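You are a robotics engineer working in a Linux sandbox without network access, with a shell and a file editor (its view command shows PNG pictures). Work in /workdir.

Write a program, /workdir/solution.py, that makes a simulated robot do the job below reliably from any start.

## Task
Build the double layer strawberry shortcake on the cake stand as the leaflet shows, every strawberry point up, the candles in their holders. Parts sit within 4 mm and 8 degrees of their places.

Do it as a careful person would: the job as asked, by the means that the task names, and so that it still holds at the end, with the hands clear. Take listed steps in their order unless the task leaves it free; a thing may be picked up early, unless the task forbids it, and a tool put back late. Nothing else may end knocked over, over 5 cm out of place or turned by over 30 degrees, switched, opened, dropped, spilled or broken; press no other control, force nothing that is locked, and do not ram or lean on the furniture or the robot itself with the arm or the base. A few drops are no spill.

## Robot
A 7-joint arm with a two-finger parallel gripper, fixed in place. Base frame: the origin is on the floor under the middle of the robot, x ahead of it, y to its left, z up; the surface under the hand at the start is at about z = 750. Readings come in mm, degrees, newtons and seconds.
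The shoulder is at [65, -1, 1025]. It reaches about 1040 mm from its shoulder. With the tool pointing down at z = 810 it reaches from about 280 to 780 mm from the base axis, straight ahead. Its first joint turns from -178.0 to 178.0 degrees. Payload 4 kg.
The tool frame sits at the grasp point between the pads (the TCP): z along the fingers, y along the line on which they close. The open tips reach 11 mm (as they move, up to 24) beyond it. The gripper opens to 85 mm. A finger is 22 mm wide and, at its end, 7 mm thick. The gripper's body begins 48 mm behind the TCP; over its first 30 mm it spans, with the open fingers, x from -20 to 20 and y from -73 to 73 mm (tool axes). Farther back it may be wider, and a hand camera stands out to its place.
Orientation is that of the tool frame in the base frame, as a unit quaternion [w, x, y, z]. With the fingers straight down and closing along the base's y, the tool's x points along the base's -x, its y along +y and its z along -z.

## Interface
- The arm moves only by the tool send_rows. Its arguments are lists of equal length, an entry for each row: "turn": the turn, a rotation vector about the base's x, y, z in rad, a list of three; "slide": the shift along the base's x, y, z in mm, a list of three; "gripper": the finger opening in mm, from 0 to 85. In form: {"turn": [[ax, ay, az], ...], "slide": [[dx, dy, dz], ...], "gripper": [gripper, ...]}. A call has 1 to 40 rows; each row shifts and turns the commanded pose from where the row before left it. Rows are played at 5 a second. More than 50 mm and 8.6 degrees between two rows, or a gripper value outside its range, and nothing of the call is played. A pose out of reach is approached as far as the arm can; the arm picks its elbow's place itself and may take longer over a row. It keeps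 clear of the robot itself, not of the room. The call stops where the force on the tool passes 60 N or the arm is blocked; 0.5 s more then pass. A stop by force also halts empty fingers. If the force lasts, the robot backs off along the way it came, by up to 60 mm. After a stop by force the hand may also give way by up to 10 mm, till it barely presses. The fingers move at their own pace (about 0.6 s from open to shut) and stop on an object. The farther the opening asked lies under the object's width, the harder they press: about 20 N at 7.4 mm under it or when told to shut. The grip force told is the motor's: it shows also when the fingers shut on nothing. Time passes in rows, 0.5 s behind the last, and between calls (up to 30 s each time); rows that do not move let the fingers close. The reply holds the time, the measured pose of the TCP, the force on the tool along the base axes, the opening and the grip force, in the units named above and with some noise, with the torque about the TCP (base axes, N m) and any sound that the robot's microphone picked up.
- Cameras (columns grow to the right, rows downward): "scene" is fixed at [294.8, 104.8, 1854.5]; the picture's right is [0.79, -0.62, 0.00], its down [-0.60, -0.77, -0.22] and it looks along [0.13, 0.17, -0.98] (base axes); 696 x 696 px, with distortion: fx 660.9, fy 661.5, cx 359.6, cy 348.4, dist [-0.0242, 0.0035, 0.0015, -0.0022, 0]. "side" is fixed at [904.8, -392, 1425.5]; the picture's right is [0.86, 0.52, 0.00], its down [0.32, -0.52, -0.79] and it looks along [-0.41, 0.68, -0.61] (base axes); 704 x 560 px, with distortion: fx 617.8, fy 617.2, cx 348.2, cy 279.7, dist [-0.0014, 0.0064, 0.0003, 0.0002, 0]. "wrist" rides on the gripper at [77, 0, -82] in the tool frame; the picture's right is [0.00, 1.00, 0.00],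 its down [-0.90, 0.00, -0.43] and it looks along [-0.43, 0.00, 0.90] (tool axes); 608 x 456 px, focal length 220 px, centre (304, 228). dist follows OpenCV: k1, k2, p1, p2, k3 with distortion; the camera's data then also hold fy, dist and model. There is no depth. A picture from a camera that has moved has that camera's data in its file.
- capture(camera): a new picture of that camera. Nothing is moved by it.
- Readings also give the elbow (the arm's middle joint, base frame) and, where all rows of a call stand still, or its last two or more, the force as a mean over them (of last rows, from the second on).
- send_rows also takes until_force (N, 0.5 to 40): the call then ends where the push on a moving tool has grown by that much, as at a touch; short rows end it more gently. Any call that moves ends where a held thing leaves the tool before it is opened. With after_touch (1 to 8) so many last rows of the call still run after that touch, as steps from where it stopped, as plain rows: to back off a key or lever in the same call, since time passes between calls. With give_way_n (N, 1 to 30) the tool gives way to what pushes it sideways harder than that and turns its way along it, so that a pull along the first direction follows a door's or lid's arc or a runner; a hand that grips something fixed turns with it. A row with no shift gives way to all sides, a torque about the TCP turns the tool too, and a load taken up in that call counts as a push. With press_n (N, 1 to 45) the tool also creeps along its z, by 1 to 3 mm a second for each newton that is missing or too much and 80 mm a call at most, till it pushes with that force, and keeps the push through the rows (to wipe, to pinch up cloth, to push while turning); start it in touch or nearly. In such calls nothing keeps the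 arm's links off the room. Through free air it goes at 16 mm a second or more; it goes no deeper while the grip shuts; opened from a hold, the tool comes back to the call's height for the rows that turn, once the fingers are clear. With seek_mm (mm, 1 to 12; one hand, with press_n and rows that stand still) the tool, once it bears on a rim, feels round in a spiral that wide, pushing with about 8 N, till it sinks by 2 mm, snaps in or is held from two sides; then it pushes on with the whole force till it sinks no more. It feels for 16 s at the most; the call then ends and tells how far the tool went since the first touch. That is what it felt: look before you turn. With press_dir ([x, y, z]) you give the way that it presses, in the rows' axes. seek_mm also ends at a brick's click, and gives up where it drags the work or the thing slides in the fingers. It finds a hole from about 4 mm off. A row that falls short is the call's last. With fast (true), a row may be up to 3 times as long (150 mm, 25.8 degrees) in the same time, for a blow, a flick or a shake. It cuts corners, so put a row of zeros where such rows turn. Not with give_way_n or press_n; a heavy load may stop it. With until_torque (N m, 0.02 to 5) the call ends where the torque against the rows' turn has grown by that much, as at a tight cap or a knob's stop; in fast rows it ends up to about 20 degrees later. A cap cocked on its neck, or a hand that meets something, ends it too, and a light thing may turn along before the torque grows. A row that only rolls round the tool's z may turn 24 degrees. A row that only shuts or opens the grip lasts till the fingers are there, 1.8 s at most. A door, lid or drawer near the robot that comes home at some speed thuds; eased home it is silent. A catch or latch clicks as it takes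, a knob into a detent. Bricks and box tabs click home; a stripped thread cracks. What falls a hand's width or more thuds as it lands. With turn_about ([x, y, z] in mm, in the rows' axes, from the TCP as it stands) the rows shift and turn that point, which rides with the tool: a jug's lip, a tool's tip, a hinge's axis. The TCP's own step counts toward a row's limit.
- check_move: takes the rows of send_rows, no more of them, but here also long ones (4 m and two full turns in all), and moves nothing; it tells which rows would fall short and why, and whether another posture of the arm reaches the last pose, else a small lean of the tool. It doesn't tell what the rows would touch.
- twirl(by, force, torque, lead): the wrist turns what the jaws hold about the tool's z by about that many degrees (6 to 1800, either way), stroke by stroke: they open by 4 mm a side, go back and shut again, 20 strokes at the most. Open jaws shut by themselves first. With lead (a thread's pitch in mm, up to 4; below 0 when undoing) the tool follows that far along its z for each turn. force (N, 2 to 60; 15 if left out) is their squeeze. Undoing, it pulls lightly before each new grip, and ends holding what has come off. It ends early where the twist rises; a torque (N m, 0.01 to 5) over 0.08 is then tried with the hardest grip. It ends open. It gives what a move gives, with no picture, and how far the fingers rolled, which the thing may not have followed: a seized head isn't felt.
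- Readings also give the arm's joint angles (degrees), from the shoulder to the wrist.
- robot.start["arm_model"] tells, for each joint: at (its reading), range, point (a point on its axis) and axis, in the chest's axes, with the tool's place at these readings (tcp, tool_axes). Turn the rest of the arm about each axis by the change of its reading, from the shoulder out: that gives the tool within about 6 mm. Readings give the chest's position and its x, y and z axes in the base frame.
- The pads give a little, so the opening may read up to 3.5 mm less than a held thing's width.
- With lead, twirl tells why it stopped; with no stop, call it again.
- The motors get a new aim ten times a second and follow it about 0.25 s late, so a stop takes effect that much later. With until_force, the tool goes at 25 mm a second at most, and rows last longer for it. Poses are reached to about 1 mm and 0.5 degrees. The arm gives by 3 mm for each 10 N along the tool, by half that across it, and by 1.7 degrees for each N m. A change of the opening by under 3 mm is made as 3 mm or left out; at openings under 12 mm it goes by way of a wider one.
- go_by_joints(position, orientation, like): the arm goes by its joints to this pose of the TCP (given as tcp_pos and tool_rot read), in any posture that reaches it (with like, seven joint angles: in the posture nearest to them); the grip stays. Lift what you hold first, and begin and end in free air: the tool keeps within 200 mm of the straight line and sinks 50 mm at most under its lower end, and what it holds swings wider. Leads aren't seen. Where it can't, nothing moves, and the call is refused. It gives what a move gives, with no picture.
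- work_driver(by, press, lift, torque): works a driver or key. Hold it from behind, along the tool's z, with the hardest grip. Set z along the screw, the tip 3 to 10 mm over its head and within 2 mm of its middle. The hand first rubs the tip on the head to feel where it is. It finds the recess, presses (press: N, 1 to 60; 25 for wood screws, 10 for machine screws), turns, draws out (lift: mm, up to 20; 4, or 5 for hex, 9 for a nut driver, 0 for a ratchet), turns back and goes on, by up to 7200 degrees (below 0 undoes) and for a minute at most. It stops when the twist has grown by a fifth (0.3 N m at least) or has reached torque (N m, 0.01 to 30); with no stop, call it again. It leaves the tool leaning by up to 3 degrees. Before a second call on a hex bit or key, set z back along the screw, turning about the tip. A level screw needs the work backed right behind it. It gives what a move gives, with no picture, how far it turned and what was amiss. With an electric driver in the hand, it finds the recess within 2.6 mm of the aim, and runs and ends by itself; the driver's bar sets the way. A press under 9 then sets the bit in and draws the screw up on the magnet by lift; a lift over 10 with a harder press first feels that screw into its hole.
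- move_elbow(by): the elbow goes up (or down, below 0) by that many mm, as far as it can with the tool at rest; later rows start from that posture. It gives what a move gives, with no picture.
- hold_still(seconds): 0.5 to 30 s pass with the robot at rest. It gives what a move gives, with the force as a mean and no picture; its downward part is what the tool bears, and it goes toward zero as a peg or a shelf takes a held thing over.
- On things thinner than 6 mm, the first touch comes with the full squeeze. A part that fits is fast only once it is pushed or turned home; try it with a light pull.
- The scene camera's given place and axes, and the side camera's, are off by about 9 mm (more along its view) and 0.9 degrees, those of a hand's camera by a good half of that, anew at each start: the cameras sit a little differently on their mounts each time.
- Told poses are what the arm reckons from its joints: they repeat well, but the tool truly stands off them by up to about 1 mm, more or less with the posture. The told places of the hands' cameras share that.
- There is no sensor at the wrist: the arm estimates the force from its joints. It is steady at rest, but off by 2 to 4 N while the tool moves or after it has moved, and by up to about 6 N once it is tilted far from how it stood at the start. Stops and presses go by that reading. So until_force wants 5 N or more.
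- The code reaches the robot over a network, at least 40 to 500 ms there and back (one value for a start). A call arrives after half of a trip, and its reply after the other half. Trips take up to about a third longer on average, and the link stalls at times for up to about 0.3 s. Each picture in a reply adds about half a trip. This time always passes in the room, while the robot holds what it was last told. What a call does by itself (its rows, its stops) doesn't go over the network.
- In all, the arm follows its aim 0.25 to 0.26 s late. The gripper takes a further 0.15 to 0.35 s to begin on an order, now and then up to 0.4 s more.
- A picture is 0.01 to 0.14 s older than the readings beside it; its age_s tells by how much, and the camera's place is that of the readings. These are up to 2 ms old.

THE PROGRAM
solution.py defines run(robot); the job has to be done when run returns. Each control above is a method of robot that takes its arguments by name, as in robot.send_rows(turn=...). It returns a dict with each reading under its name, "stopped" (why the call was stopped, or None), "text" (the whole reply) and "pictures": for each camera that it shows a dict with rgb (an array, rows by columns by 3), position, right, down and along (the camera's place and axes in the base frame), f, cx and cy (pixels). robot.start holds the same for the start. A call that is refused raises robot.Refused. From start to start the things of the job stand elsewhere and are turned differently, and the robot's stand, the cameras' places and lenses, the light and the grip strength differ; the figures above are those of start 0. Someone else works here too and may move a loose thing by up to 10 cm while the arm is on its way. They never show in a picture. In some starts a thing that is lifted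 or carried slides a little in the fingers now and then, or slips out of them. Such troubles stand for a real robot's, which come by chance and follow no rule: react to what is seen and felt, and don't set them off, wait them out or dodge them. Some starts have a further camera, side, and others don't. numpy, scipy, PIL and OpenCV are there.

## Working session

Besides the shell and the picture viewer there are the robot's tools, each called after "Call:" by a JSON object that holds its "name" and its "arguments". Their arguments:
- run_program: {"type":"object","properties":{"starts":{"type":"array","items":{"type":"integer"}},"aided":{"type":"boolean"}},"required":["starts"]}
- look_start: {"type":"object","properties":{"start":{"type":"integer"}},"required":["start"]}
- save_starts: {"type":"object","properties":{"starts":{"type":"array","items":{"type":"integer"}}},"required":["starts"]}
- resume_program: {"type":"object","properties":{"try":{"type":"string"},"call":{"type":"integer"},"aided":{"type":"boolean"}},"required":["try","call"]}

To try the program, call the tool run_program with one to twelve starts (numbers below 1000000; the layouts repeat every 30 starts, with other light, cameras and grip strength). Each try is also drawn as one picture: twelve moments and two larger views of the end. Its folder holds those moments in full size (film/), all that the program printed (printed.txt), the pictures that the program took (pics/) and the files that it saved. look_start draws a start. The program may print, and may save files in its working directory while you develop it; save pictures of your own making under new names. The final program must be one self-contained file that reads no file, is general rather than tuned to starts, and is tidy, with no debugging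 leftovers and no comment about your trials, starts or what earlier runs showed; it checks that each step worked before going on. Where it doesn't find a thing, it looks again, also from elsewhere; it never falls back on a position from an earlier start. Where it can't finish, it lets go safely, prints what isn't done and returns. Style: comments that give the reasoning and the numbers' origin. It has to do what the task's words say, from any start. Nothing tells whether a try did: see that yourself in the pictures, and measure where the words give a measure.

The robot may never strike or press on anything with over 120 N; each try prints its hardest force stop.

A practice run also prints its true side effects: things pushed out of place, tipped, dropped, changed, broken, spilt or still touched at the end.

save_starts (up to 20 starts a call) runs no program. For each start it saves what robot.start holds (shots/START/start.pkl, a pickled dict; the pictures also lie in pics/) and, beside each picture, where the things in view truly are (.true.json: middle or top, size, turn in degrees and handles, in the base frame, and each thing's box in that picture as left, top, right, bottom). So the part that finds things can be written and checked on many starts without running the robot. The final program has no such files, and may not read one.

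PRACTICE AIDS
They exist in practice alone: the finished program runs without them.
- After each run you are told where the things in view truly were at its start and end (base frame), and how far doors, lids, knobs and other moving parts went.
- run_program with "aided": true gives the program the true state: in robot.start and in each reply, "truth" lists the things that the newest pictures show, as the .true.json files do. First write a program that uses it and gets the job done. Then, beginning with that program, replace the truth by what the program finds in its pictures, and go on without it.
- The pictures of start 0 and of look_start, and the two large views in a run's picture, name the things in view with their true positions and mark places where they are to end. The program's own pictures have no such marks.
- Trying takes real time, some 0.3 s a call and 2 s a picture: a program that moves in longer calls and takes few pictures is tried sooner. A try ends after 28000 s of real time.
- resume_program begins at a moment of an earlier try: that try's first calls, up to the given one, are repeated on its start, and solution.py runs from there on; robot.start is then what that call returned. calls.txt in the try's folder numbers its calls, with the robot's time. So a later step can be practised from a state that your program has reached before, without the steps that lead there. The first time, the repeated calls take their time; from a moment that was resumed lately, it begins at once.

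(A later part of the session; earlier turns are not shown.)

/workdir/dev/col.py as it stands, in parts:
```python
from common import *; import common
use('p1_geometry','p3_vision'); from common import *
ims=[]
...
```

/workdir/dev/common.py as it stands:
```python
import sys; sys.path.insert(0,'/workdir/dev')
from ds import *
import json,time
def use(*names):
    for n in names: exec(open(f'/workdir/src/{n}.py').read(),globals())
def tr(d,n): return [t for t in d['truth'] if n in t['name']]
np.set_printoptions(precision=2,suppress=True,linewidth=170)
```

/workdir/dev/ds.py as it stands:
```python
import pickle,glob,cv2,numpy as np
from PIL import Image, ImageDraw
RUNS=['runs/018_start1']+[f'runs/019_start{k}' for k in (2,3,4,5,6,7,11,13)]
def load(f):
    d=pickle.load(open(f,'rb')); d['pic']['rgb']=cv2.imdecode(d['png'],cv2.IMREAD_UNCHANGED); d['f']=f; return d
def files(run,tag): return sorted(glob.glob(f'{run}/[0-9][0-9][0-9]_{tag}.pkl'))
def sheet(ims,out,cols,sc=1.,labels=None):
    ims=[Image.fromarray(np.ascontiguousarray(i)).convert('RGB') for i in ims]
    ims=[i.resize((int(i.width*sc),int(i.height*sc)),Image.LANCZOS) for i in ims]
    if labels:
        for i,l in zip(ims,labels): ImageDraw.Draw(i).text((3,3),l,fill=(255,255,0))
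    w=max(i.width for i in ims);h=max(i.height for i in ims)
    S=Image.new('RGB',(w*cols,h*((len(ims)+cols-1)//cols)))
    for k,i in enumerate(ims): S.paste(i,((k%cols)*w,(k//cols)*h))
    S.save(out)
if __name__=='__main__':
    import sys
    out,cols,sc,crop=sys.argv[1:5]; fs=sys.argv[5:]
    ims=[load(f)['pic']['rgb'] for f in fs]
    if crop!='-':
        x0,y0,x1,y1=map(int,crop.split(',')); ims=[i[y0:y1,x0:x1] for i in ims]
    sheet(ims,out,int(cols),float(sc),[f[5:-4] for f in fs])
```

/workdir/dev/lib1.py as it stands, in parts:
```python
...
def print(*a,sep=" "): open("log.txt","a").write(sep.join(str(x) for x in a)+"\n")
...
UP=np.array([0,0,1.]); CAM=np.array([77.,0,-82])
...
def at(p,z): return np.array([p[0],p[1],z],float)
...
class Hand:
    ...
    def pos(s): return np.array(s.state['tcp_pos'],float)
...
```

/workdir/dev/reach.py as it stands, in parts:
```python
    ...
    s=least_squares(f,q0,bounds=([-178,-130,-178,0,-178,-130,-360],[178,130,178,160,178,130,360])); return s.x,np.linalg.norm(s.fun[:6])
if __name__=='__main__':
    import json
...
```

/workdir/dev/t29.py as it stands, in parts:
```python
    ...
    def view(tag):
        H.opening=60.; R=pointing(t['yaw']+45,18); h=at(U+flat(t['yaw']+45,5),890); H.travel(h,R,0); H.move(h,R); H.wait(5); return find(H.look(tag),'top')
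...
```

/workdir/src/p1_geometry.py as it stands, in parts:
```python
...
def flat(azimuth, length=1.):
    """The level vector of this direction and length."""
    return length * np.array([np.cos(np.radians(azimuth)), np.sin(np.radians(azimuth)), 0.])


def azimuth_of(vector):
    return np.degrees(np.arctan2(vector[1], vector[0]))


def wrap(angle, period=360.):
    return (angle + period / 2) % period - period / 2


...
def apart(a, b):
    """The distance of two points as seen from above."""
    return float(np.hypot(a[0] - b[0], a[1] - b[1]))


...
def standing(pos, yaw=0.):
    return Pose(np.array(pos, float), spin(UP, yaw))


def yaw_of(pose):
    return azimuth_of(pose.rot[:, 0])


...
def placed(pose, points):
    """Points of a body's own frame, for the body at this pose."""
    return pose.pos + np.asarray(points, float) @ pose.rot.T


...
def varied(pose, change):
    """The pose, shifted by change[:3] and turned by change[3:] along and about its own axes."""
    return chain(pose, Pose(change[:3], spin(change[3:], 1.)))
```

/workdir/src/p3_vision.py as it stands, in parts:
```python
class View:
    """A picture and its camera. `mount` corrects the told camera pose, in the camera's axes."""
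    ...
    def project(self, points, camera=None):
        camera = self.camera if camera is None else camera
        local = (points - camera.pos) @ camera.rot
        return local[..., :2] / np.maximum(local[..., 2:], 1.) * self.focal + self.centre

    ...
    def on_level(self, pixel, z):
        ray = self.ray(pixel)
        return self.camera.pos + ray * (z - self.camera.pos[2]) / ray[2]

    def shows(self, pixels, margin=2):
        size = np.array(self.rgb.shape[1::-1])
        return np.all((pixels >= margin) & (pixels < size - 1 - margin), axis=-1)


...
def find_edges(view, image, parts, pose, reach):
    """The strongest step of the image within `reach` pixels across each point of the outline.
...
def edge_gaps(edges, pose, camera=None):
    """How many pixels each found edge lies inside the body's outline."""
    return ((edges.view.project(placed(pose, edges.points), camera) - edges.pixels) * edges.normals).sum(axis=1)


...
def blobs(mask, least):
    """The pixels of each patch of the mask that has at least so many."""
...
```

View /workdir/view/a.png

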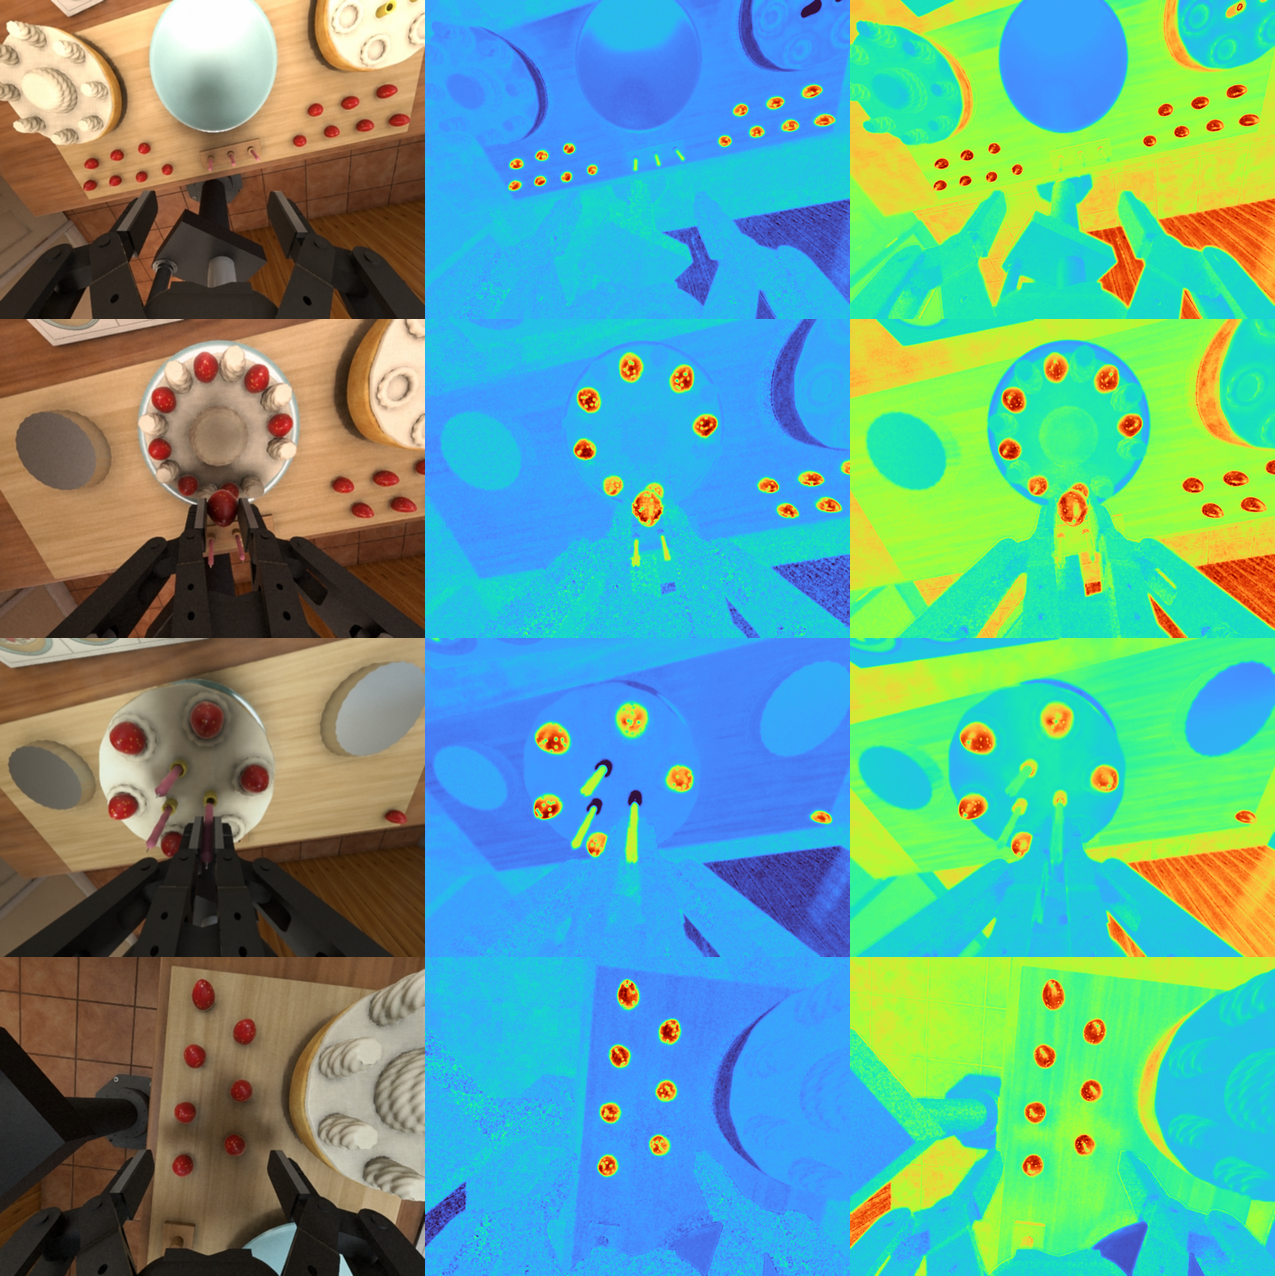

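```bash
cd /workdir && cat > dev/cal1.py <<'E'
from common import *; import common
use('p1_geometry','p3_vision'); from common import *
Shape=namedtuple('Shape','parts image')
def lathe(profile,centre=(0,0,0),steps=36):
    a=np.linspace(0,360,steps,endpoint=False)
    return np.array([centre+flat(t,r)+z*UP for z,r in profile for t in a])
from scipy.interpolate import PchipInterpolator as PI
zk=np.array([0,2,5,9,13,17,21,25,28,30.]); rk=np.array([6,8.6,12.2,13.5,13.6,12.6,11,8.8,6.7,4.9])
zz=np.array([0,1,2,3.5,5,7,9,11,13,15,17,19,21,23,25,26.5,28,29,30])
feats=dict(lin=lambda v:v.rgb@np.float32([1,-2,1]),log=lambda v:v.log@np.float32([1,-2,1]),lin2=lambda v:v.rgb@np.float32([.6,-1,0]),
   nrm=lambda v:(v.rgb@np.float32([1,-2,1]))/(v.rgb[...,0]+10), rgb=lambda v:v.rgb)
def red(v): return (v.log@np.float32([1,-2,1])>.6)&(v.log[...,0]-v.log[...,2]>.75)
def calib(run,B,tags=('cal',),board=762.):
    ds=[load(f) for t in tags for f in files(run,t)]; obs=[]; spots=[]
    for d in ds:
        v=View(d['pic'])
        for b in blobs(red(v),120):
            p=at(v.on_level(b.mean(0),board+14),board)
            if not v.shows(b,4).all(): continue
            pose,share=fit([v],B,standing(p),(0,1,2),(4,2))
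            if share<.75 or abs(pose.pos[2]-board)>40: continue
            e=find_edges(v,B.image(v),B.parts,pose,2)
            k=[i for i,s in enumerate(spots) if apart(s,p)<20]
            if not k: spots.append(p); k=[len(spots)-1]
            obs.append((k[0],e,share))
    def res(x):
        return np.concatenate([e.weights*edge_gaps(e,standing(np.append(x[7+2*k:9+2*k],x[6])),varied(e.view.told,x[:6])) for k,e,_ in obs])
    x0=np.r_[np.zeros(6),board,np.array(spots)[:,:2].ravel()]
    s=least_squares(res,x0,loss='soft_l1',f_scale=.4,x_scale='jac'); x=s.x
    T=np.array([t['centre'] for t in tr(load(files(run,'survey')[0]),'straw')])
    cnt=np.bincount([o[0] for o in obs]); P=x[7:].reshape(-1,2)[cnt>2]; E=np.array([p-T[np.argmin(np.linalg.norm(T[:,:2]-p,axis=1)),:2] for p in P])
    return x,obs,s.fun,E
if __name__=='__main__':
  for name in sys.argv[1:]:
    B=Shape([(lathe(zip(zz,PI(zk,rk)(zz))),None)],feats[name]); M={}
    for run in RUNS:
        t=time.time(); x,obs,r,E=calib(run,B); M[run]=x[:7]
        print(name,run[9:],x[:7],len(obs),'res %.3f %.3f'%(np.median(abs(r)),np.median(r)),'err',E.mean(0),E.std(0),'%.1fs'%(time.time()-t))
    pickle.dump(M,open(f'dev/mount_{name}.pkl','wb'))
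E
python dev/cal1.py lin log lin2 nrm
```

```text
lin start1 [  4.5    0.07  -0.12  -0.53  -0.54  -0.17 761.38] 42 res 0.223 0.044 err [-0.75  0.28] [0.63 0.26] 0.6s
lin start2 [  3.88  -0.29   0.93  -0.07   0.48  -0.05 760.98] 42 res 0.224 0.025 err [ 0.34 -0.22] [0.53 0.4 ] 0.6s
lin start3 [ -2.09  -0.25  -2.8   -0.39   0.17  -0.45 760.83] 44 res 0.213 0.014 err [-0.23 -0.2 ] [0.46 0.29] 0.6s
lin start4 [  2.97  -3.41  -4.89  -0.6    0.97  -3.33 759.3 ] 43 res 0.328 0.032 err [0.87 0.57] [3.39 3.19] 0.7s
lin start5 [  3.03   3.48  -1.85   0.15  -0.53   0.64 761.06] 42 res 0.238 0.016 err [ 0.12 -0.71] [1.09 1.15] 0.5s
lin start6 [  1.53  -1.84   2.66   0.09  -0.28   0.15 760.95] 43 res 0.201 0.016 err [-0.84  0.33] [0.48 0.36] 0.5s
lin start7 [  0.62  -1.43  -1.82  -0.15  -0.5    0.22 761.22] 42 res 0.219 0.019 err [-0.33 -0.76] [0.47 0.62] 0.5s
lin start11 [  5.93   3.07   6.52  -0.24   0.42  -0.88 760.89] 42 res 0.225 0.035 err [0.73 0.39] [1.17 0.58] 0.5s
lin start13 [ -8.73  -1.5   -5.39  -0.51  -0.16   1.36 760.29] 42 res 0.233 0.016 err [-0.1  -0.26] [1.32 1.51] 0.5s
log start1 [  5.13   1.53 -13.4   -0.82  -0.68   0.19 761.58] 39 res 0.331 0.070 err [-0.72  0.15] [3.77 3.86] 0.6s
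log start2 [  4.15   1.35 -11.65  -0.27   0.45   0.15 761.23] 40 res 0.336 0.057 err [ 0.36 -0.34] [3.56 3.75] 0.5s
log start3 [ -2.06   1.59 -15.17  -0.52   0.14  -0.4  760.89] 42 res 0.313 0.040 err [-0.25 -0.34] [3.4  3.53] 0.6s
log start4 [  3.73  -2.33 -18.13  -0.9    0.75  -2.91 759.53] 42 res 0.421 0.047 err [0.89 0.5 ] [5.88 2.63] 0.7s
log start5 [  3.26   4.84 -13.74  -0.12  -0.56   0.75 761.33] 40 res 0.336 0.044 err [ 0.14 -0.84] [2.24 4.13] 0.5s
log start6 [  1.5   -0.57  -8.68  -0.12  -0.27   0.22 761.2 ] 39 res 0.286 0.023 err [-0.84  0.26] [2.67 3.34] 0.5s
log start7 [  0.53   0.26 -14.34  -0.31  -0.47   0.23 761.44] 41 res 0.342 0.047 err [-0.34 -0.9 ] [3.13 3.74] 0.6s
log start11 [  6.61   4.78  -6.91  -0.54   0.3   -0.63 761.47] 39 res 0.347 0.062 err [0.73 0.29] [4.33 3.91] 0.6s
log start13 [ -9.3   -0.34 -18.16  -0.78  -0.16   1.49 760.54] 42 res 0.364 0.043 err [-0.1  -0.41] [2.48 4.68] 0.6s
lin2 start1 [  4.53   0.01   1.33  -0.49  -0.55  -0.16 761.23] 42 res 0.202 0.022 err [-0.78  0.3 ] [0.28 0.36] 0.5s
lin2 start2 [  4.03  -0.45   2.01  -0.06   0.45  -0.09 760.91] 42 res 0.200 0.014 err [ 0.32 -0.19] [0.32 0.25] 0.5s
lin2 start3 [ -1.97  -0.22  -1.49  -0.33   0.17  -0.57 760.68] 43 res 0.199 0.010 err [-0.25 -0.17] [0.42 0.25] 0.5s
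lin2 start4 [  3.08  -3.51  -3.26  -0.56   0.95  -3.39 759.18] 42 res 0.301 0.009 err [0.83 0.59] [3.15 3.5 ] 0.6s
lin2 start5 [  3.08   3.36  -0.54   0.18  -0.53   0.54 760.93] 42 res 0.235 0.011 err [ 0.11 -0.68] [1.26 0.81] 0.5s
lin2 start6 [  1.55  -1.86   3.96   0.13  -0.26   0.03 760.83] 42 res 0.198 -0.005 err [-0.85  0.34] [0.64 0.18] 0.5s
lin2 start7 [  0.77  -1.63  -0.21  -0.14  -0.53   0.19 761.06] 42 res 0.213 0.005 err [-0.35 -0.74] [0.68 0.46] 0.5s
lin2 start11 [  5.93   3.03   7.38  -0.21   0.44  -0.99 760.85] 42 res 0.200 0.029 err [0.73 0.41] [1.03 0.66] 0.6s
lin2 start13 [ -8.53  -1.54  -4.13  -0.47  -0.17   1.23 760.16] 42 res 0.225 0.013 err [-0.11 -0.23] [1.42 1.14] 0.6s
nrm start1 [  4.53   0.16  -1.2   -0.56  -0.5   -0.35 761.32] 42 res 0.240 0.031 err [-0.78  0.23] [1.03 0.41] 0.5s
nrm start2 [  4.    -0.28  -0.14  -0.12   0.46  -0.05 760.91] 42 res 0.227 0.027 err [ 0.28 -0.27] [0.74 0.65] 0.5s
nrm start3 [ -2.07  -0.21  -3.63  -0.42   0.17  -0.49 760.7 ] 42 res 0.225 0.014 err [-0.27 -0.25] [0.62 0.48] 0.6s
nrm start4 [  3.03  -3.39  -5.76  -0.63   0.96  -3.35 759.23] 43 res 0.346 0.034 err [0.82 0.54] [3.57 3.07] 0.6s
nrm start5 [  3.02   3.55  -2.73   0.12  -0.51   0.57 761.02] 42 res 0.243 0.012 err [ 0.07 -0.76] [0.88 1.26] 0.5s
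nrm start6 [  1.55  -1.8    1.73   0.05  -0.26   0.07 760.94] 42 res 0.218 0.018 err [-0.88  0.28] [0.38 0.51] 0.4s
nrm start7 [  0.71  -1.35  -2.38  -0.16  -0.5    0.1  761.11] 42 res 0.235 0.010 err [-0.38 -0.79] [0.44 0.63] 0.5s
nrm start11 [  5.94   3.17   5.39  -0.28   0.46  -1.01 760.89] 42 res 0.244 0.027 err [0.69 0.33] [1.5  0.74] 0.6s
nrm start13 [ -8.72  -1.42  -6.09  -0.53  -0.15   1.29 760.19] 42 res 0.250 0.023 err [-0.15 -0.3 ] [1.16 1.59] 0.6s
```

```bash
cd /workdir && cat > dev/cal2.py <<'E'
from cal1 import *
B=Shape([(lathe(zip(zz,PI(zk,rk)(zz))),None)],feats['lin2'])
for run in RUNS:
    x,obs,r,E=calib(run,B)
    for mode in ([1,0,0,0,0],[1,1,0,0,0],[1,1,1,1,1]):
        m=np.array(mode)
        def res(y):
            x=y[5:]; l=y[:5]*m; out=[]
            for k,e,_ in obs:
                cam=varied(e.view.told,x[:6]); q=(placed(standing(np.append(x[7+2*k:9+2*k],x[6])),e.points)-cam.pos)@cam.rot; u=q[:,:2]/q[:,2:]
                u=u*(1+l[1]/100*(u*u).sum(1,keepdims=True))*220.1*(1+l[0]/100)*[1,1+l[4]/100]+e.view.centre+l[2:4]
                out.append(e.weights*((u-e.pixels)*e.normals).sum(1))
            return np.concatenate(out+[y[:5]*.01])
        s=least_squares(res,np.r_[np.zeros(5),x],loss='soft_l1',f_scale=.4,x_scale='jac'); y=s.x
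        T=np.array([t['centre'] for t in tr(load(files(run,'survey')[0]),'straw')]); cnt=np.bincount([o[0] for o in obs]); P=y[12:].reshape(-1,2)[cnt>2]; E=np.array([p-T[np.argmin(np.linalg.norm(T[:,:2]-p,axis=1)),:2] for p in P])
        print(run[9:].ljust(8),y[:5],y[5:12],'res %.3f'%np.median(abs(s.fun)),'err',E.mean(0),E.std(0))
E
python dev/cal2.py
```

```text
start1   [ 0.09  0.   -0.    0.   -0.  ] [  4.54  -0.02   1.16  -0.49  -0.56  -0.16 761.23] res 0.200 err [-0.78  0.3 ] [0.28 0.35]
start1   [ 0.33  0.22 -0.    0.   -0.  ] [  4.54   0.12   0.61  -0.46  -0.55  -0.17 761.21] res 0.201 err [-0.78  0.3 ] [0.28 0.36]
start1   [ 0.3   0.26  0.16 -0.09  0.  ] [  4.61   0.1    0.64  -0.44  -0.54  -0.12 761.21] res 0.200 err [-0.78  0.3 ] [0.25 0.32]
start2   [-0.55 -0.   -0.    0.    0.  ] [  3.94  -0.27   3.04  -0.01   0.48  -0.11 760.93] res 0.195 err [ 0.33 -0.19] [0.33 0.26]
start2   [-0.49  0.06  0.   -0.    0.  ] [  3.94  -0.24   2.89  -0.     0.48  -0.11 760.92] res 0.196 err [ 0.33 -0.19] [0.33 0.27]
start2   [-0.6   0.14  0.64 -0.28  0.05] [  4.22  -0.39   2.97   0.02   0.53   0.08 760.93] res 0.195 err [ 0.33 -0.2 ] [0.23 0.28]
start3   [-0.55 -0.    0.    0.    0.  ] [ -2.03  -0.02  -0.43  -0.28   0.19  -0.58 760.7 ] res 0.196 err [-0.24 -0.17] [0.42 0.27]
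start3   [ 0.53  1.06 -0.   -0.    0.  ] [ -2.16   0.55  -3.1   -0.13   0.22  -0.57 760.6 ] res 0.203 err [-0.24 -0.17] [0.37 0.29]
start3   [ 0.52  1.16  0.48  0.   -0.06] [ -1.95   0.62  -3.07  -0.11   0.26  -0.44 760.58] res 0.202 err [-0.24 -0.17] [0.34 0.19]
start4   [-0.36 -0.    0.   -0.   -0.  ] [  3.04  -3.38  -2.56  -0.53   0.96  -3.39 759.2 ] res 0.300 err [0.83 0.6 ] [3.15 3.5 ]
start4   [-0.31  0.04 -0.   -0.   -0.  ] [  3.04  -3.36  -2.68  -0.53   0.96  -3.39 759.2 ] res 0.302 err [0.83 0.6 ] [3.15 3.5 ]
start4   [ 0.03 -0.75 -1.05  2.28 -0.34] [  2.71  -2.56  -2.68  -0.9    0.87  -3.69 759.09] res 0.298 err [0.82 0.63] [3.38 3.85]
start5   [-0.68 -0.    0.    0.   -0.  ] [  2.95   3.59   0.76   0.24  -0.49   0.52 760.95] res 0.233 err [ 0.12 -0.68] [1.24 0.79]
start5   [ 0.26  0.85  0.    0.   -0.  ] [  2.93   4.14  -1.47   0.39  -0.47   0.46 760.86] res 0.225 err [ 0.11 -0.67] [1.2  0.72]
start5   [ 0.21  0.02  1.17  1.89 -0.18] [  3.41   4.5   -0.95  -0.    -0.37   0.74 760.79] res 0.227 err [ 0.13 -0.69] [1.48 0.99]
start6   [-0.27 -0.   -0.    0.   -0.  ] [  1.52  -1.77   4.47   0.15  -0.25   0.02 760.83] res 0.197 err [-0.85  0.34] [0.63 0.18]
start6   [ 0.06  0.33  0.   -0.   -0.  ] [  1.5   -1.58   3.7    0.21  -0.24   0.01 760.8 ] res 0.197 err [-0.85  0.34] [0.62 0.19]
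start6   [ 0.09 -0.14  0.35  0.96 -0.06] [  1.64  -1.43   3.87   0.01  -0.21   0.07 760.77] res 0.199 err [-0.84  0.34] [0.69 0.19]
start7   [-0.61  0.   -0.   -0.    0.  ] [  0.69  -1.41   0.98  -0.08  -0.51   0.16 761.08] res 0.214 err [-0.34 -0.74] [0.66 0.43]
start7   [-0.41  0.2  -0.    0.   -0.  ] [  0.68  -1.3    0.49  -0.05  -0.51   0.15 761.05] res 0.213 err [-0.34 -0.74] [0.65 0.42]
start7   [-0.38 -0.14  0.09  0.67 -0.04] [  0.72  -1.19   0.63  -0.19  -0.5    0.17 761.03] res 0.209 err [-0.33 -0.74] [0.67 0.44]
start11  [-0.43  0.    0.    0.   -0.  ] [  5.86   3.17   8.15  -0.17   0.46  -1.   760.86] res 0.197 err [0.74 0.41] [1.05 0.67]
start11  [-0.25  0.14  0.    0.    0.  ] [  5.86   3.27   7.76  -0.14   0.46  -1.01 760.84] res 0.197 err [0.74 0.41] [1.05 0.68]
start11  [-0.25  0.13  0.13 -0.04  0.05] [  5.92   3.19   7.7   -0.15   0.47  -0.97 760.86] res 0.196 err [0.74 0.4 ] [1.01 0.65]
start13  [-0.32  0.    0.   -0.   -0.  ] [ -8.57  -1.42  -3.51  -0.45  -0.16   1.21 760.17] res 0.226 err [-0.11 -0.23] [1.4  1.13]
start13  [-0.07  0.21  0.    0.   -0.  ] [ -8.61  -1.29  -4.09  -0.41  -0.14   1.2  760.15] res 0.226 err [-0.11 -0.23] [1.39 1.11]
start13  [ 0.09  0.03  1.37  0.94 -0.08] [ -8.03  -1.11  -4.29  -0.59  -0.02   1.56 760.1 ] res 0.229 err [-0.09 -0.25] [1.75 1.45]
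```

```bash
cd /workdir && cat > dev/cal3.py <<'E'
from cal1 import *
B=Shape([(lathe(zip(zz,PI(zk,rk)(zz))),None)],feats['lin2']); M={}
for run in RUNS:
    x,obs,r,E=calib(run,B,('cal','survey','stand','bottom')); M[run]=x[:7]
    print(run[9:].ljust(8),x[:7],len(obs),'res %.3f %.3f'%(np.median(abs(r)),np.median(r)),'err',E.mean(0),E.std(0))
    views=list(dict.fromkeys(id(o[1].view) for o in obs)); 
    o=[]
    for vid in views:
        g=[]
        for k,e,_ in obs:
            if id(e.view)==vid:
                gap=edge_gaps(e,standing(np.append(x[7+2*k:9+2*k],x[6])),varied(e.view.told,x[:6])); g.append(np.linalg.lstsq(e.normals,gap,rcond=None)[0])
        o.append(np.mean(g,0))
    print('     ',*o)
pickle.dump(M,open('dev/mount.pkl','wb'))
E
python dev/cal3.py
```

```text
start1   [  4.06   0.48   1.6   -0.36  -0.48   0.11 761.17] 70 res 0.186 0.059 err [-0.8   0.29] [0.14 0.23]
      [-0.27  0.07] [ 0.04 -0.04] [0.06 0.13] [-0.05 -0.2 ] [0.05 0.15] [-0.   -0.04] [ 0.02 -0.06] [-0.06 -0.09] [ 0.26 -0.05]
start2   [  4.02   0.12   2.14   0.09   0.42   0.06 760.86] 70 res 0.186 0.045 err [ 0.3  -0.19] [0.24 0.25]
      [ 0.11 -0.02] [0.02 0.02] [0.03 0.  ] [-0.16  0.09] [ 0.03 -0.06] [-0.07 -0.  ] [ 0.04 -0.07] [0.   0.04] [ 0.13 -0.09]
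start3   [ -2.67  -0.14  -1.74  -0.32   0.28  -0.19 760.67] 72 res 0.174 0.028 err [-0.25 -0.2 ] [0.4  0.18]
      [-0.11 -0.11] [ 0.05 -0.21] [0.21 0.11] [-0.16  0.02] [-0.28 -0.09] [0.08 0.19] [ 0.03 -0.03] [ 0.03 -0.04] [0.03 0.07]
start4   [  4.84  -3.62  -4.76  -0.72  -0.13   0.05 759.36] 70 res 0.253 0.005 err [0.82 0.46] [0.27 0.36]
      [-0.45 -0.3 ] [1.17 0.07] [ 0.28 -0.01] [-0.39  0.34] [-0.57 -0.16] [0.2  0.11] [-0.02 -0.05] [0.02 0.02] [0.12 0.02]
start5   [  2.19   3.34  -1.47   0.13  -0.14  -0.2  761.02] 69 res 0.189 -0.017 err [ 0.15 -0.7 ] [0.42 0.22]
      [0.07 0.06] [-0.15 -0.42] [0.07 0.24] [ 0.02 -0.14] [-0.21 -0.11] [0.1  0.26] [ 0.1  -0.03] [-0.04  0.05] [-0.08  0.12]
start6   [  1.41  -1.14   2.9    0.25  -0.19  -0.14 760.88] 70 res 0.183 -0.047 err [-0.87  0.33] [0.39 0.15]
      [ 0.07 -0.15] [-0.01  0.02] [-0.05  0.05] [ 0.04 -0.01] [0.04 0.15] [-0.05 -0.09] [ 0.01 -0.1 ] [0.07 0.12] [-0.01  0.14]
start7   [  0.61  -1.39  -0.76  -0.1   -0.39  -0.35 761.1 ] 71 res 0.173 0.005 err [-0.37 -0.74] [0.35 0.28]
      [ 0.09 -0.29] [-0.19  0.05] [-0.04  0.04] [0.15 0.02] [0.23 0.15] [-0.23 -0.03] [-0.05 -0.02] [-0.03 -0.06] [0.08 0.01]
start11  [  6.52   3.18   8.13  -0.14   0.09  -0.14 760.77] 70 res 0.200 0.110 err [0.71 0.42] [0.31 0.3 ]
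      [-0.04 -0.02] [0.43 0.12] [-0.09 -0.01] [-0.11  0.19] [-0.2 -0.2] [ 0.05 -0.02] [-0.02  0.05] [ 0.   -0.13] [ 0.08 -0.28]
start13  [ -8.5   -1.06  -4.21  -0.4    0.04   0.05 760.14] 70 res 0.186 0.027 err [-0.11 -0.23] [0.42 0.14]
      [ 0.45 -0.01] [-0.2  -0.12] [-0.29  0.23] [ 0.27 -0.07] [0.05 0.03] [-0.16 -0.05] [-0.09  0.04] [ 0.08 -0.07] [ 0.08 -0.15]
```

```bash
cd /workdir && cat > dev/cal4.py <<'E'
from cal1 import *
import scipy.sparse as sp
zk=np.array([0,2,5,9,13,17,21,25,28,30.]); rk=np.array([6,8.6,12.2,13.5,13.6,12.6,11,8.8,6.7,4.9]); zk=zk-1.2
for it in range(4):
    zz=np.linspace(zk[0],zk[-1],21); B=Shape([(lathe(zip(zz,PI(zk,rk)(zz))),None)],feats['lin2'])
    A=[];b=[];Z=[];RZ=[]
    for run in RUNS:
        x,obs,r,E=calib(run,B,('cal','survey','stand','bottom')); Z.append(x[6])
        for k,e,_ in obs:
            pose=standing(np.append(x[7+2*k:9+2*k],x[6])); cam=varied(e.view.told,x[:6]); g=edge_gaps(e,pose,cam)
            rad=e.points*[1,1,0]; rad/=np.linalg.norm(rad,axis=1,keepdims=True)
            dr=edge_gaps(e._replace(points=e.points+rad),pose,cam)-g; dz=edge_gaps(e._replace(points=e.points+UP),pose,cam)-g
            W=np.array([np.interp(e.points[:,2],zk,np.eye(len(zk))[i]) for i in range(len(zk))]).T
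            w=e.weights/np.sqrt(1+(g/.4)**2); A.append(w[:,None]*np.c_[W*dr[:,None],W*dz[:,None]]); b.append(-w*g)
    A=np.concatenate(A); b=np.concatenate(b); d=np.linalg.solve(A.T@A+20*np.eye(A.shape[1]),A.T@b)
    rk=rk+d[:len(zk)]*1.3; zk=zk+d[len(zk):]*1.3+(np.mean(Z)-762)
    print('board',np.mean(Z).round(2),'res',np.median(abs(b)).round(3),'\n',zk,'\n',rk)
E
python dev/cal4.py
```

```text
board 761.85 res 0.164 
 [-1.35  0.7   3.77  7.76 11.45 15.69 19.61 23.65 26.59 28.7 ] 
 [ 5.99  8.54 12.12 13.57 13.63 12.58 10.99  8.78  6.7   4.81]
board 762.03 res 0.161 
 [-1.3   0.75  3.84  7.98 11.33 15.8  19.61 23.7  26.59 28.8 ] 
 [ 5.97  8.52 12.1  13.6  13.64 12.54 10.99  8.77  6.72  4.74]
board 762.01 res 0.16 
 [-1.27  0.78  3.84  8.13 11.21 15.91 19.6  23.72 26.57 28.87] 
 [ 5.95  8.5  12.08 13.62 13.66 12.5  11.    8.76  6.75  4.68]
board 762.01 res 0.16 
 [-1.25  0.8   3.83  8.23 11.12 16.04 19.58 23.73 26.55 28.93] 
 [ 5.93  8.48 12.07 13.63 13.67 12.46 11.01  8.76  6.78  4.62]
```

```bash
cd /workdir && cat > dev/shapes0.py <<'E'
from cal1 import *
import cal1
PROFILE=[(-1.2,5.9),(.8,8.5),(2.3,10.6),(3.8,12.1),(6,13.2),(8.2,13.6),(11,13.7),(13.5,13.3),(16,12.5),(19.6,11),(23.7,8.8),(26.5,6.8),(28.9,4.6)]
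BERRY=Shape([(lathe(PROFILE),None)],feats['lin2'])
def mounts():
    try: return pickle.load(open('/workdir/dev/mount2.pkl','rb'))
    except FileNotFoundError:
        M={run:calib(run,BERRY,('cal','survey','stand','bottom'))[0][:7] for run in RUNS}; pickle.dump(M,open('/workdir/dev/mount2.pkl','wb')); return M
M=mounts()
OFF={'runs/018_start1':(-.8,.3),'runs/019_start2':(.3,-.2),'runs/019_start3':(-.25,-.2),'runs/019_start4':(.8,.45),'runs/019_start5':(.15,-.7),'runs/019_start6':(-.87,.33),'runs/019_start7':(-.37,-.74),'runs/019_start11':(.7,.4),'runs/019_start13':(-.1,-.23)}
def vw(run,f): d=load(f); return View(d['pic'],M[run][:6]),d
def draw(v,shape,pose,sc=3,box=None):
    im=cv2.resize(np.clip(v.rgb,0,255).astype(np.uint8),None,fx=sc,fy=sc,interpolation=cv2.INTER_CUBIC)
    e=find_edges(v,shape.image(v),shape.parts,pose,2); P=v.project(placed(pose,e.points))
    for p,q,w in zip(P,e.pixels,e.weights):
        cv2.circle(im,tuple(((p+.5)*sc).astype(int).tolist()),1,(0,0,255),-1)
        if w>.5: cv2.circle(im,tuple(((q+.5)*sc).astype(int).tolist()),1,(0,255,0),-1)
    if box is None: lo=np.maximum(P.min(0)-12,0); hi=P.max(0)+12; box=np.r_[lo,hi]
    x0,y0,x1,y1=(np.array(box)*sc).astype(int); return im[y0:y1,x0:x1]
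def refine(build,par,cases,free,its=4,reaches=(4,2,2)):
    par=np.array(par,float)
    for it in range(its):
        S=build(par); A=[];b=[];out=[]
        for views,pose in cases:
            pose,share=fit(views,S,pose,free,reaches); out.append((pose,share)); J=[];K=[];G=[]
            for v in views:
                e=find_edges(v,S.image(v),S.parts,pose,2); g=edge_gaps(e,pose); w=e.weights/np.sqrt(1+(g/.5)**2)
                # support change by parameter: nearest cloud vertex moves
                C=np.concatenate([c for c,_ in S.parts]); from scipy.spatial import cKDTree; dd,idx=cKDTree(C).query(e.points)
                cols=[]
                for i in range(len(par)):
                    D=np.concatenate([c for c,_ in build(par+np.eye(len(par))[i]*.1).parts])-C; cols.append((edge_gaps(e._replace(points=e.points+D[idx]),pose)-g)/.1)
                J.append(w[:,None]*np.array(cols).T); K.append(w[:,None]*np.array([(edge_gaps(e,varied(pose,np.eye(6)[i]*.1))-g)/.1 for i in free]).T); G.append(w*g)
            J,K,G=map(np.concatenate,(J,K,G)); Pm=np.linalg.pinv(K); A.append(J-K@(Pm@J)); b.append(-(G-K@(Pm@G)))
        A=np.concatenate(A); b=np.concatenate(b); par=par+1.3*np.linalg.solve(A.T@A+3*np.eye(len(par)),A.T@b); print(par,'share',np.mean([o[1] for o in out]).round(3))
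    return par,out
E
cat > dev/dim1.py <<'E'
from shapes0 import *
print({k[9:]:round(v[6],1) for k,v in M.items()})
def stand(p): return Shape([(lathe([(p[1],p[0])],steps=120),None)],lambda v:v.log[...,2]-v.log[...,0])
cases=[];tru=[]
for run in RUNS:
    vs=[vw(run,files(run,t)[0]) for t in ('survey','stand','bottom')]; c=np.array(tr(vs[0][1],'stand')[0]['centre']); tru.append(c[:2]+OFF[run]); cases.append(([v for v,_ in vs],standing(at(c,M[run][6]))))
par,out=refine(stand,[122,30],cases,(0,1)); print(np.array([o[0].pos[:2] for o in out])-tru)
def bottom(p):
    parts=[(lathe([(p[1],p[0]),(p[3],p[2])],flat(22.5+45*k,p[4]),24),None) for k in range(8)]
    parts+=[(lathe([(p[6],p[5])],steps=60),None),(lathe([(p[8],p[7])],steps=120),lambda q:abs(wrap(azimuth_of(q.T),45))<11)]
    return Shape(parts,lambda v:v.log)
for tags,h in ((('bottom','stand'),66),(('bottom_on',),62.5)):
    cases=[];tru=[]
    for run in RUNS:
        vs=[vw(run,files(run,t)[0]) for t in tags[:1]]; t=tr(vs[0][1],'bottom')[0]; c=np.array(t['centre']); tru.append(np.r_[c[:2]+OFF[run],t['yaw']]); cases.append(([v for v,_ in vs],standing(at(c,M[run][6]+h),t['yaw'])))
    par,out=refine(bottom,[14,0,9,33,80,34.5,10,97.5,0],cases,(0,1,5)); print(np.array([np.r_[o[0].pos[:2],yaw_of(o[0])] for o in out])-tru)
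    sheet([draw(cases[i][0][0],bottom(par),out[i][0],2) for i in (1,6,7)],f'view/{tags[0]}.png',3)
E
python dev/dim1.py; python -c "
from PIL import Image
a=Image.open('/workdir/view/bottom.png');b=Image.open('/workdir/view/bottom_on.png');s=Image.new('RGB',(max(a.width,b.width),a.height+b.height));s.paste(a,(0,0));s.paste(b,(0,a.height));s.save('/workdir/view/a.png')"
```

```text
{'start1': np.float64(762.5), 'start2': np.float64(762.2), 'start3': np.float64(762.0), 'start4': np.float64(760.7), 'start5': np.float64(762.4), 'start6': np.float64(762.2), 'start7': np.float64(762.5), 'start11': np.float64(762.1), 'start13': np.float64(761.5)}
[122.46  29.36] share 0.7
[122.67  28.92] share 0.768
[122.74  28.74] share 0.775
[122.76  28.69] share 0.772
[[ 0.33 -0.15]
 [-0.18 -0.61]
 [ 0.02 -0.22]
 [ 0.61 -0.48]
 [-0.73 -0.6 ]
 [ 0.49  0.48]
 [-0.31  0.69]
 [ 0.8  -0.12]
 [-0.12 -0.22]]
[14.32  0.13  9.19 33.03 80.3  34.73 10.15 97.12 -0.02] share 0.427
[14.6   0.54  9.36 32.65 80.46 35.19 10.37 96.94  0.05] share 0.489
[14.85  0.97  9.47 32.3  80.6  35.77 10.57 96.83  0.14] share 0.51
[15.08  1.44  9.55 31.94 80.72 36.83 10.8  96.74  0.24] share 0.514
[[-0.1  -0.31 -0.18]
 [-0.52 -0.24 -0.33]
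 [ 0.34  0.2   0.01]
 [ 0.77  0.29 -0.02]
 [ 0.36 -0.16 -0.08]
 [ 0.51  0.37  0.06]
 [-0.28  0.35 -0.13]
 [ 0.63  0.2   0.02]
 [ 0.41  0.04  0.06]]
[14.32  0.21  9.11 32.64 80.14 34.95 10.25 97.49  0.1 ] share 0.438
[14.61  0.51  9.21 32.17 80.3  35.39 10.53 97.48  0.17] share 0.449
[14.85  0.75  9.27 31.75 80.48 35.96 10.85 97.48  0.23] share 0.463
[15.02  1.05  9.36 31.39 80.57 36.44 11.02 97.49  0.31] share 0.489
[[ 0.15  0.16 -0.32]
 [-0.15 -0.81 -0.06]
 [ 0.33  0.58  0.03]
 [ 0.02 -0.84 -0.21]
 [-0.48 -0.25  0.01]
 [ 0.14  0.35  0.2 ]
 [-0.03  0.6   0.5 ]
 [-0.05 -0.31 -0.23]
 [-0.42  0.59  0.14]]
```

View /workdir/view/a.png

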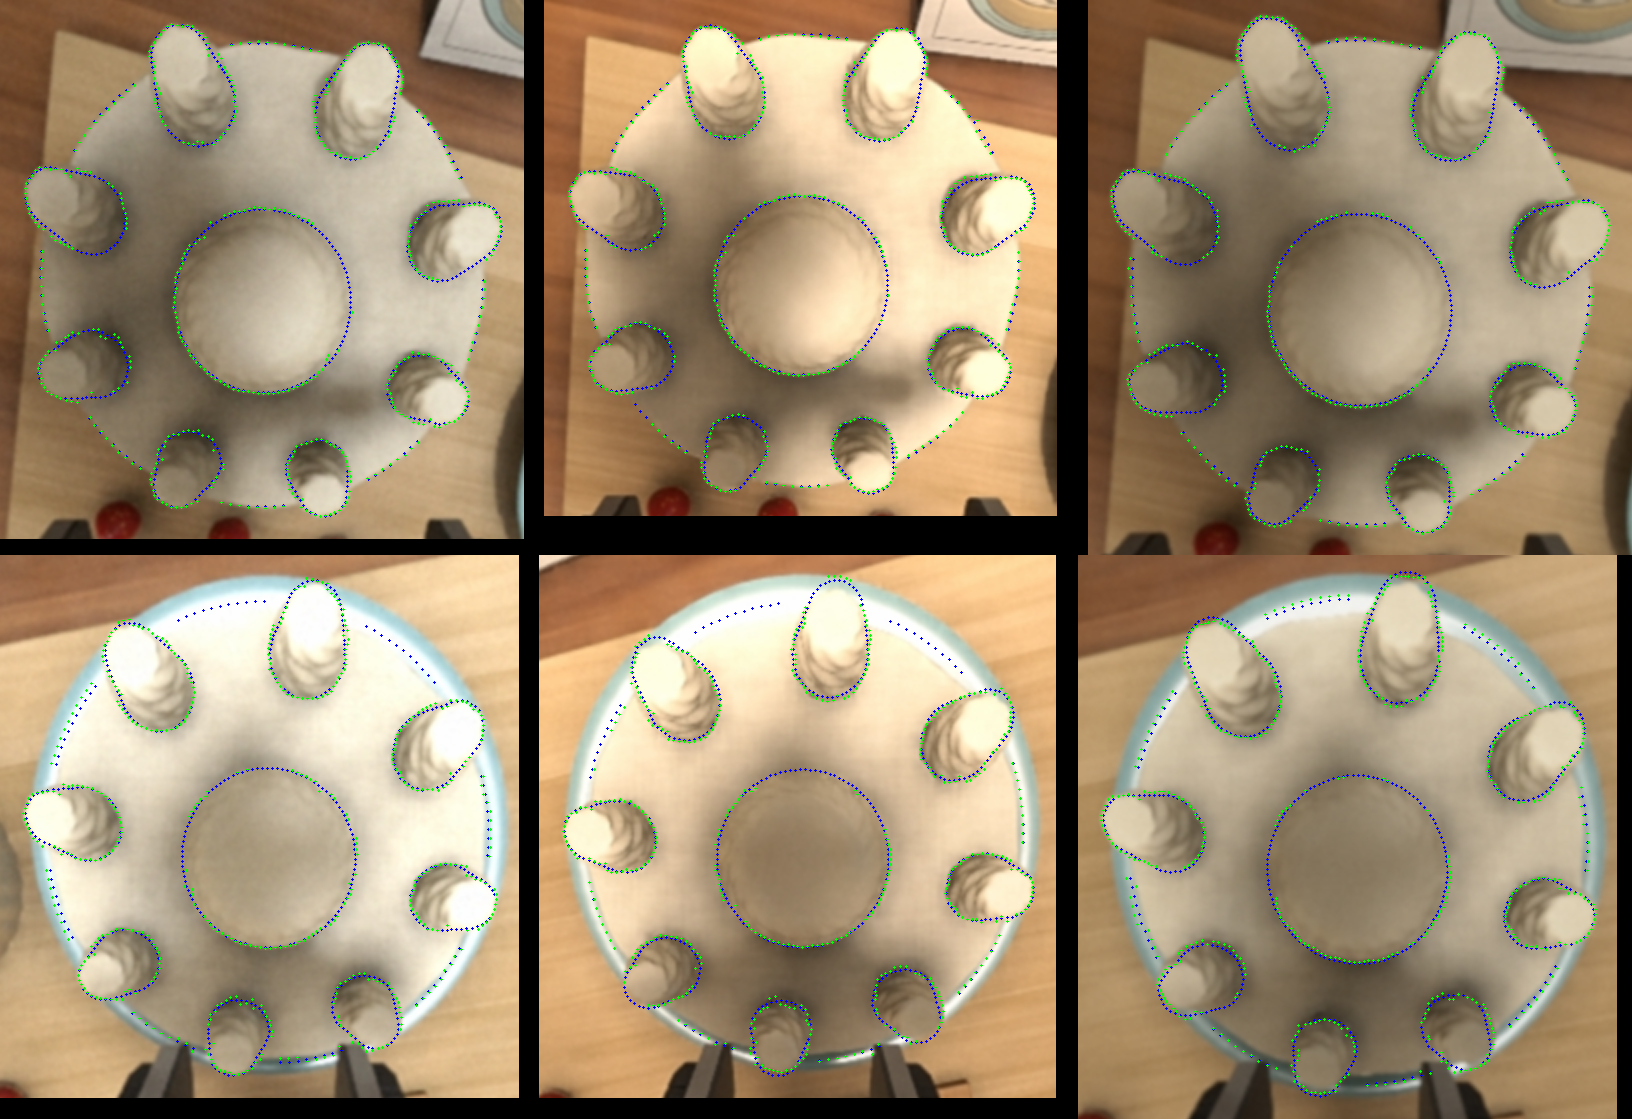

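```bash
cd /workdir && cat > dev/dim2.py <<'E'
from shapes0 import *
def bottom(p):
    parts=[(lathe([(p[1],p[0]),(p[3],p[2])],flat(22.5+45*k,p[4]),24),None) for k in range(8)]
    parts+=[(lathe([(p[6],p[5])],steps=60),None)]
    return Shape(parts,lambda v:v.log)
cases=[];tru=[]
for tag,h in (('bottom',66),('bottom_on',62.5)):
    for run in RUNS:
        vs=[vw(run,files(run,tag)[0])]; t=tr(vs[0][1],'bottom')[0]; c=np.array(t['centre']); tru.append(np.r_[c[:2]+OFF[run],t['yaw']]); cases.append(([v for v,_ in vs],standing(at(c,M[run][6]+h),t['yaw'])))
par,out=refine(bottom,[15.3,2,9.6,31,81,37.5,10],cases,(0,1,5),5); E=np.array([np.r_[o[0].pos[:2],yaw_of(o[0])] for o in out])-tru; print(E.mean(0),E.std(0),abs(E).max(0))
def top(p):
    parts=[(lathe([(p[1],p[0])],flat(90+120*k,p[2]),24),None) for k in range(3)]
    parts+=[(lathe([(0,p[3]),(p[1],p[3])],flat(90+120*k,p[2]),24),None) for k in range(3)]
    parts+=[(lathe([(p[5],p[4])],flat(60*k,p[6]),36),None) for k in range(6)]
    parts+=[(lathe([(p[8],p[7])],flat(60*k,p[6]),36),None) for k in range(6)]
    return Shape(parts,lambda v:v.log)
cases=[];tru=[]
for tags,h in ((('top','top_near'),66),(('top_on',),133)):
    for run in RUNS:
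        vs=[vw(run,files(run,t)[0]) for t in tags]; t=tr(vs[0][1],'top')[0]; c=np.array(t['centre'])
        if t['tilt']>1: continue
        tru.append(np.r_[c[:2]+OFF[run],c[2]+12-762+M[run][6],t['yaw']]); cases.append(([v for v,_ in vs],standing(at(c,c[2]+12-762+M[run][6]),t['yaw'])))
par,out=refine(top,[4.3,15,27,7.5,13.5,3,72,22,2],cases,(0,1,5),6); E=np.array([np.r_[o[0].pos,yaw_of(o[0])] for o in out])-tru; print(E)
sheet([draw(cases[i][0][-1],top(par),out[i][0],2) for i in (1,6,10)],f'view/a.png',3)
print([ (fit(c[0],top(par),o[0],(0,1,2,5),(2,2))[0].pos-o[0].pos)[2].round(1) for c,o in zip(cases,out)])
E
python dev/dim2.py
```

```text
[15.38  2.32  9.74 30.84 80.88 37.39 10.  ] share 0.584
[15.43  2.63  9.87 30.69 80.79 37.36 10.01] share 0.591
[15.46  2.9   9.99 30.56 80.72 37.36 10.03] share 0.596
[15.47  3.15 10.09 30.45 80.66 37.35 10.06] share 0.597
[15.48  3.39 10.19 30.35 80.59 37.34 10.09] share 0.599
[ 0.09  0.1  -0.  ] [0.44 0.44 0.2 ] [0.97 0.83 0.47]
[ 4.12 14.5  26.99  7.27 13.78  2.94 72.16 21.89  2.15] share 0.424
[ 4.06 14.21 26.98  7.14 13.98  3.43 72.19 21.79  2.46] share 0.448
[ 4.04 13.99 26.98  7.07 14.11  4.11 72.12 21.66  2.94] share 0.481
[ 4.05 13.83 26.98  7.03 14.16  4.49 72.05 21.52  3.48] share 0.505
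[ 4.05 13.76 26.97  6.99 14.19  4.69 72.01 21.35  4.14] share 0.513
[ 4.05 13.74 26.97  6.96 14.2   4.79 71.98 21.17  4.78] share 0.532
[[-0.04  0.07  0.   -0.12]
 [-0.64 -0.38  0.   -0.48]
 [-0.91  0.09  0.   -0.03]
 [ 0.21 -0.1   0.   -0.06]
 [-1.1  -0.01  0.   -0.13]
 [-0.16  0.64  0.    0.06]
 [ 0.33  0.14  0.   -0.19]
 [-0.47 -0.33  0.   -0.05]
 [-0.71  0.38  0.   -0.08]
 [-0.06  0.45  0.   -0.11]
 [ 0.08  0.11  0.   -0.16]
 [-0.09 -0.11  0.    0.21]
 [ 0.95 -0.5   0.    0.47]
 [-0.7   0.5   0.    0.02]
 [ 0.38  0.19  0.    0.21]
 [-0.04 -0.19  0.    0.65]
 [-0.06  0.22  0.    0.94]]
[np.float64(0.3), np.float64(0.6), np.float64(0.0), np.float64(1.0), np.float64(-0.2), np.float64(0.1), np.float64(0.0), np.float64(1.0), np.float64(-0.6), np.float64(0.5), np.float64(0.4), np.float64(-0.0), np.float64(0.2), np.float64(0.3), np.float64(-1.4), np.float64(-1.1), np.float64(-7.3)]
```

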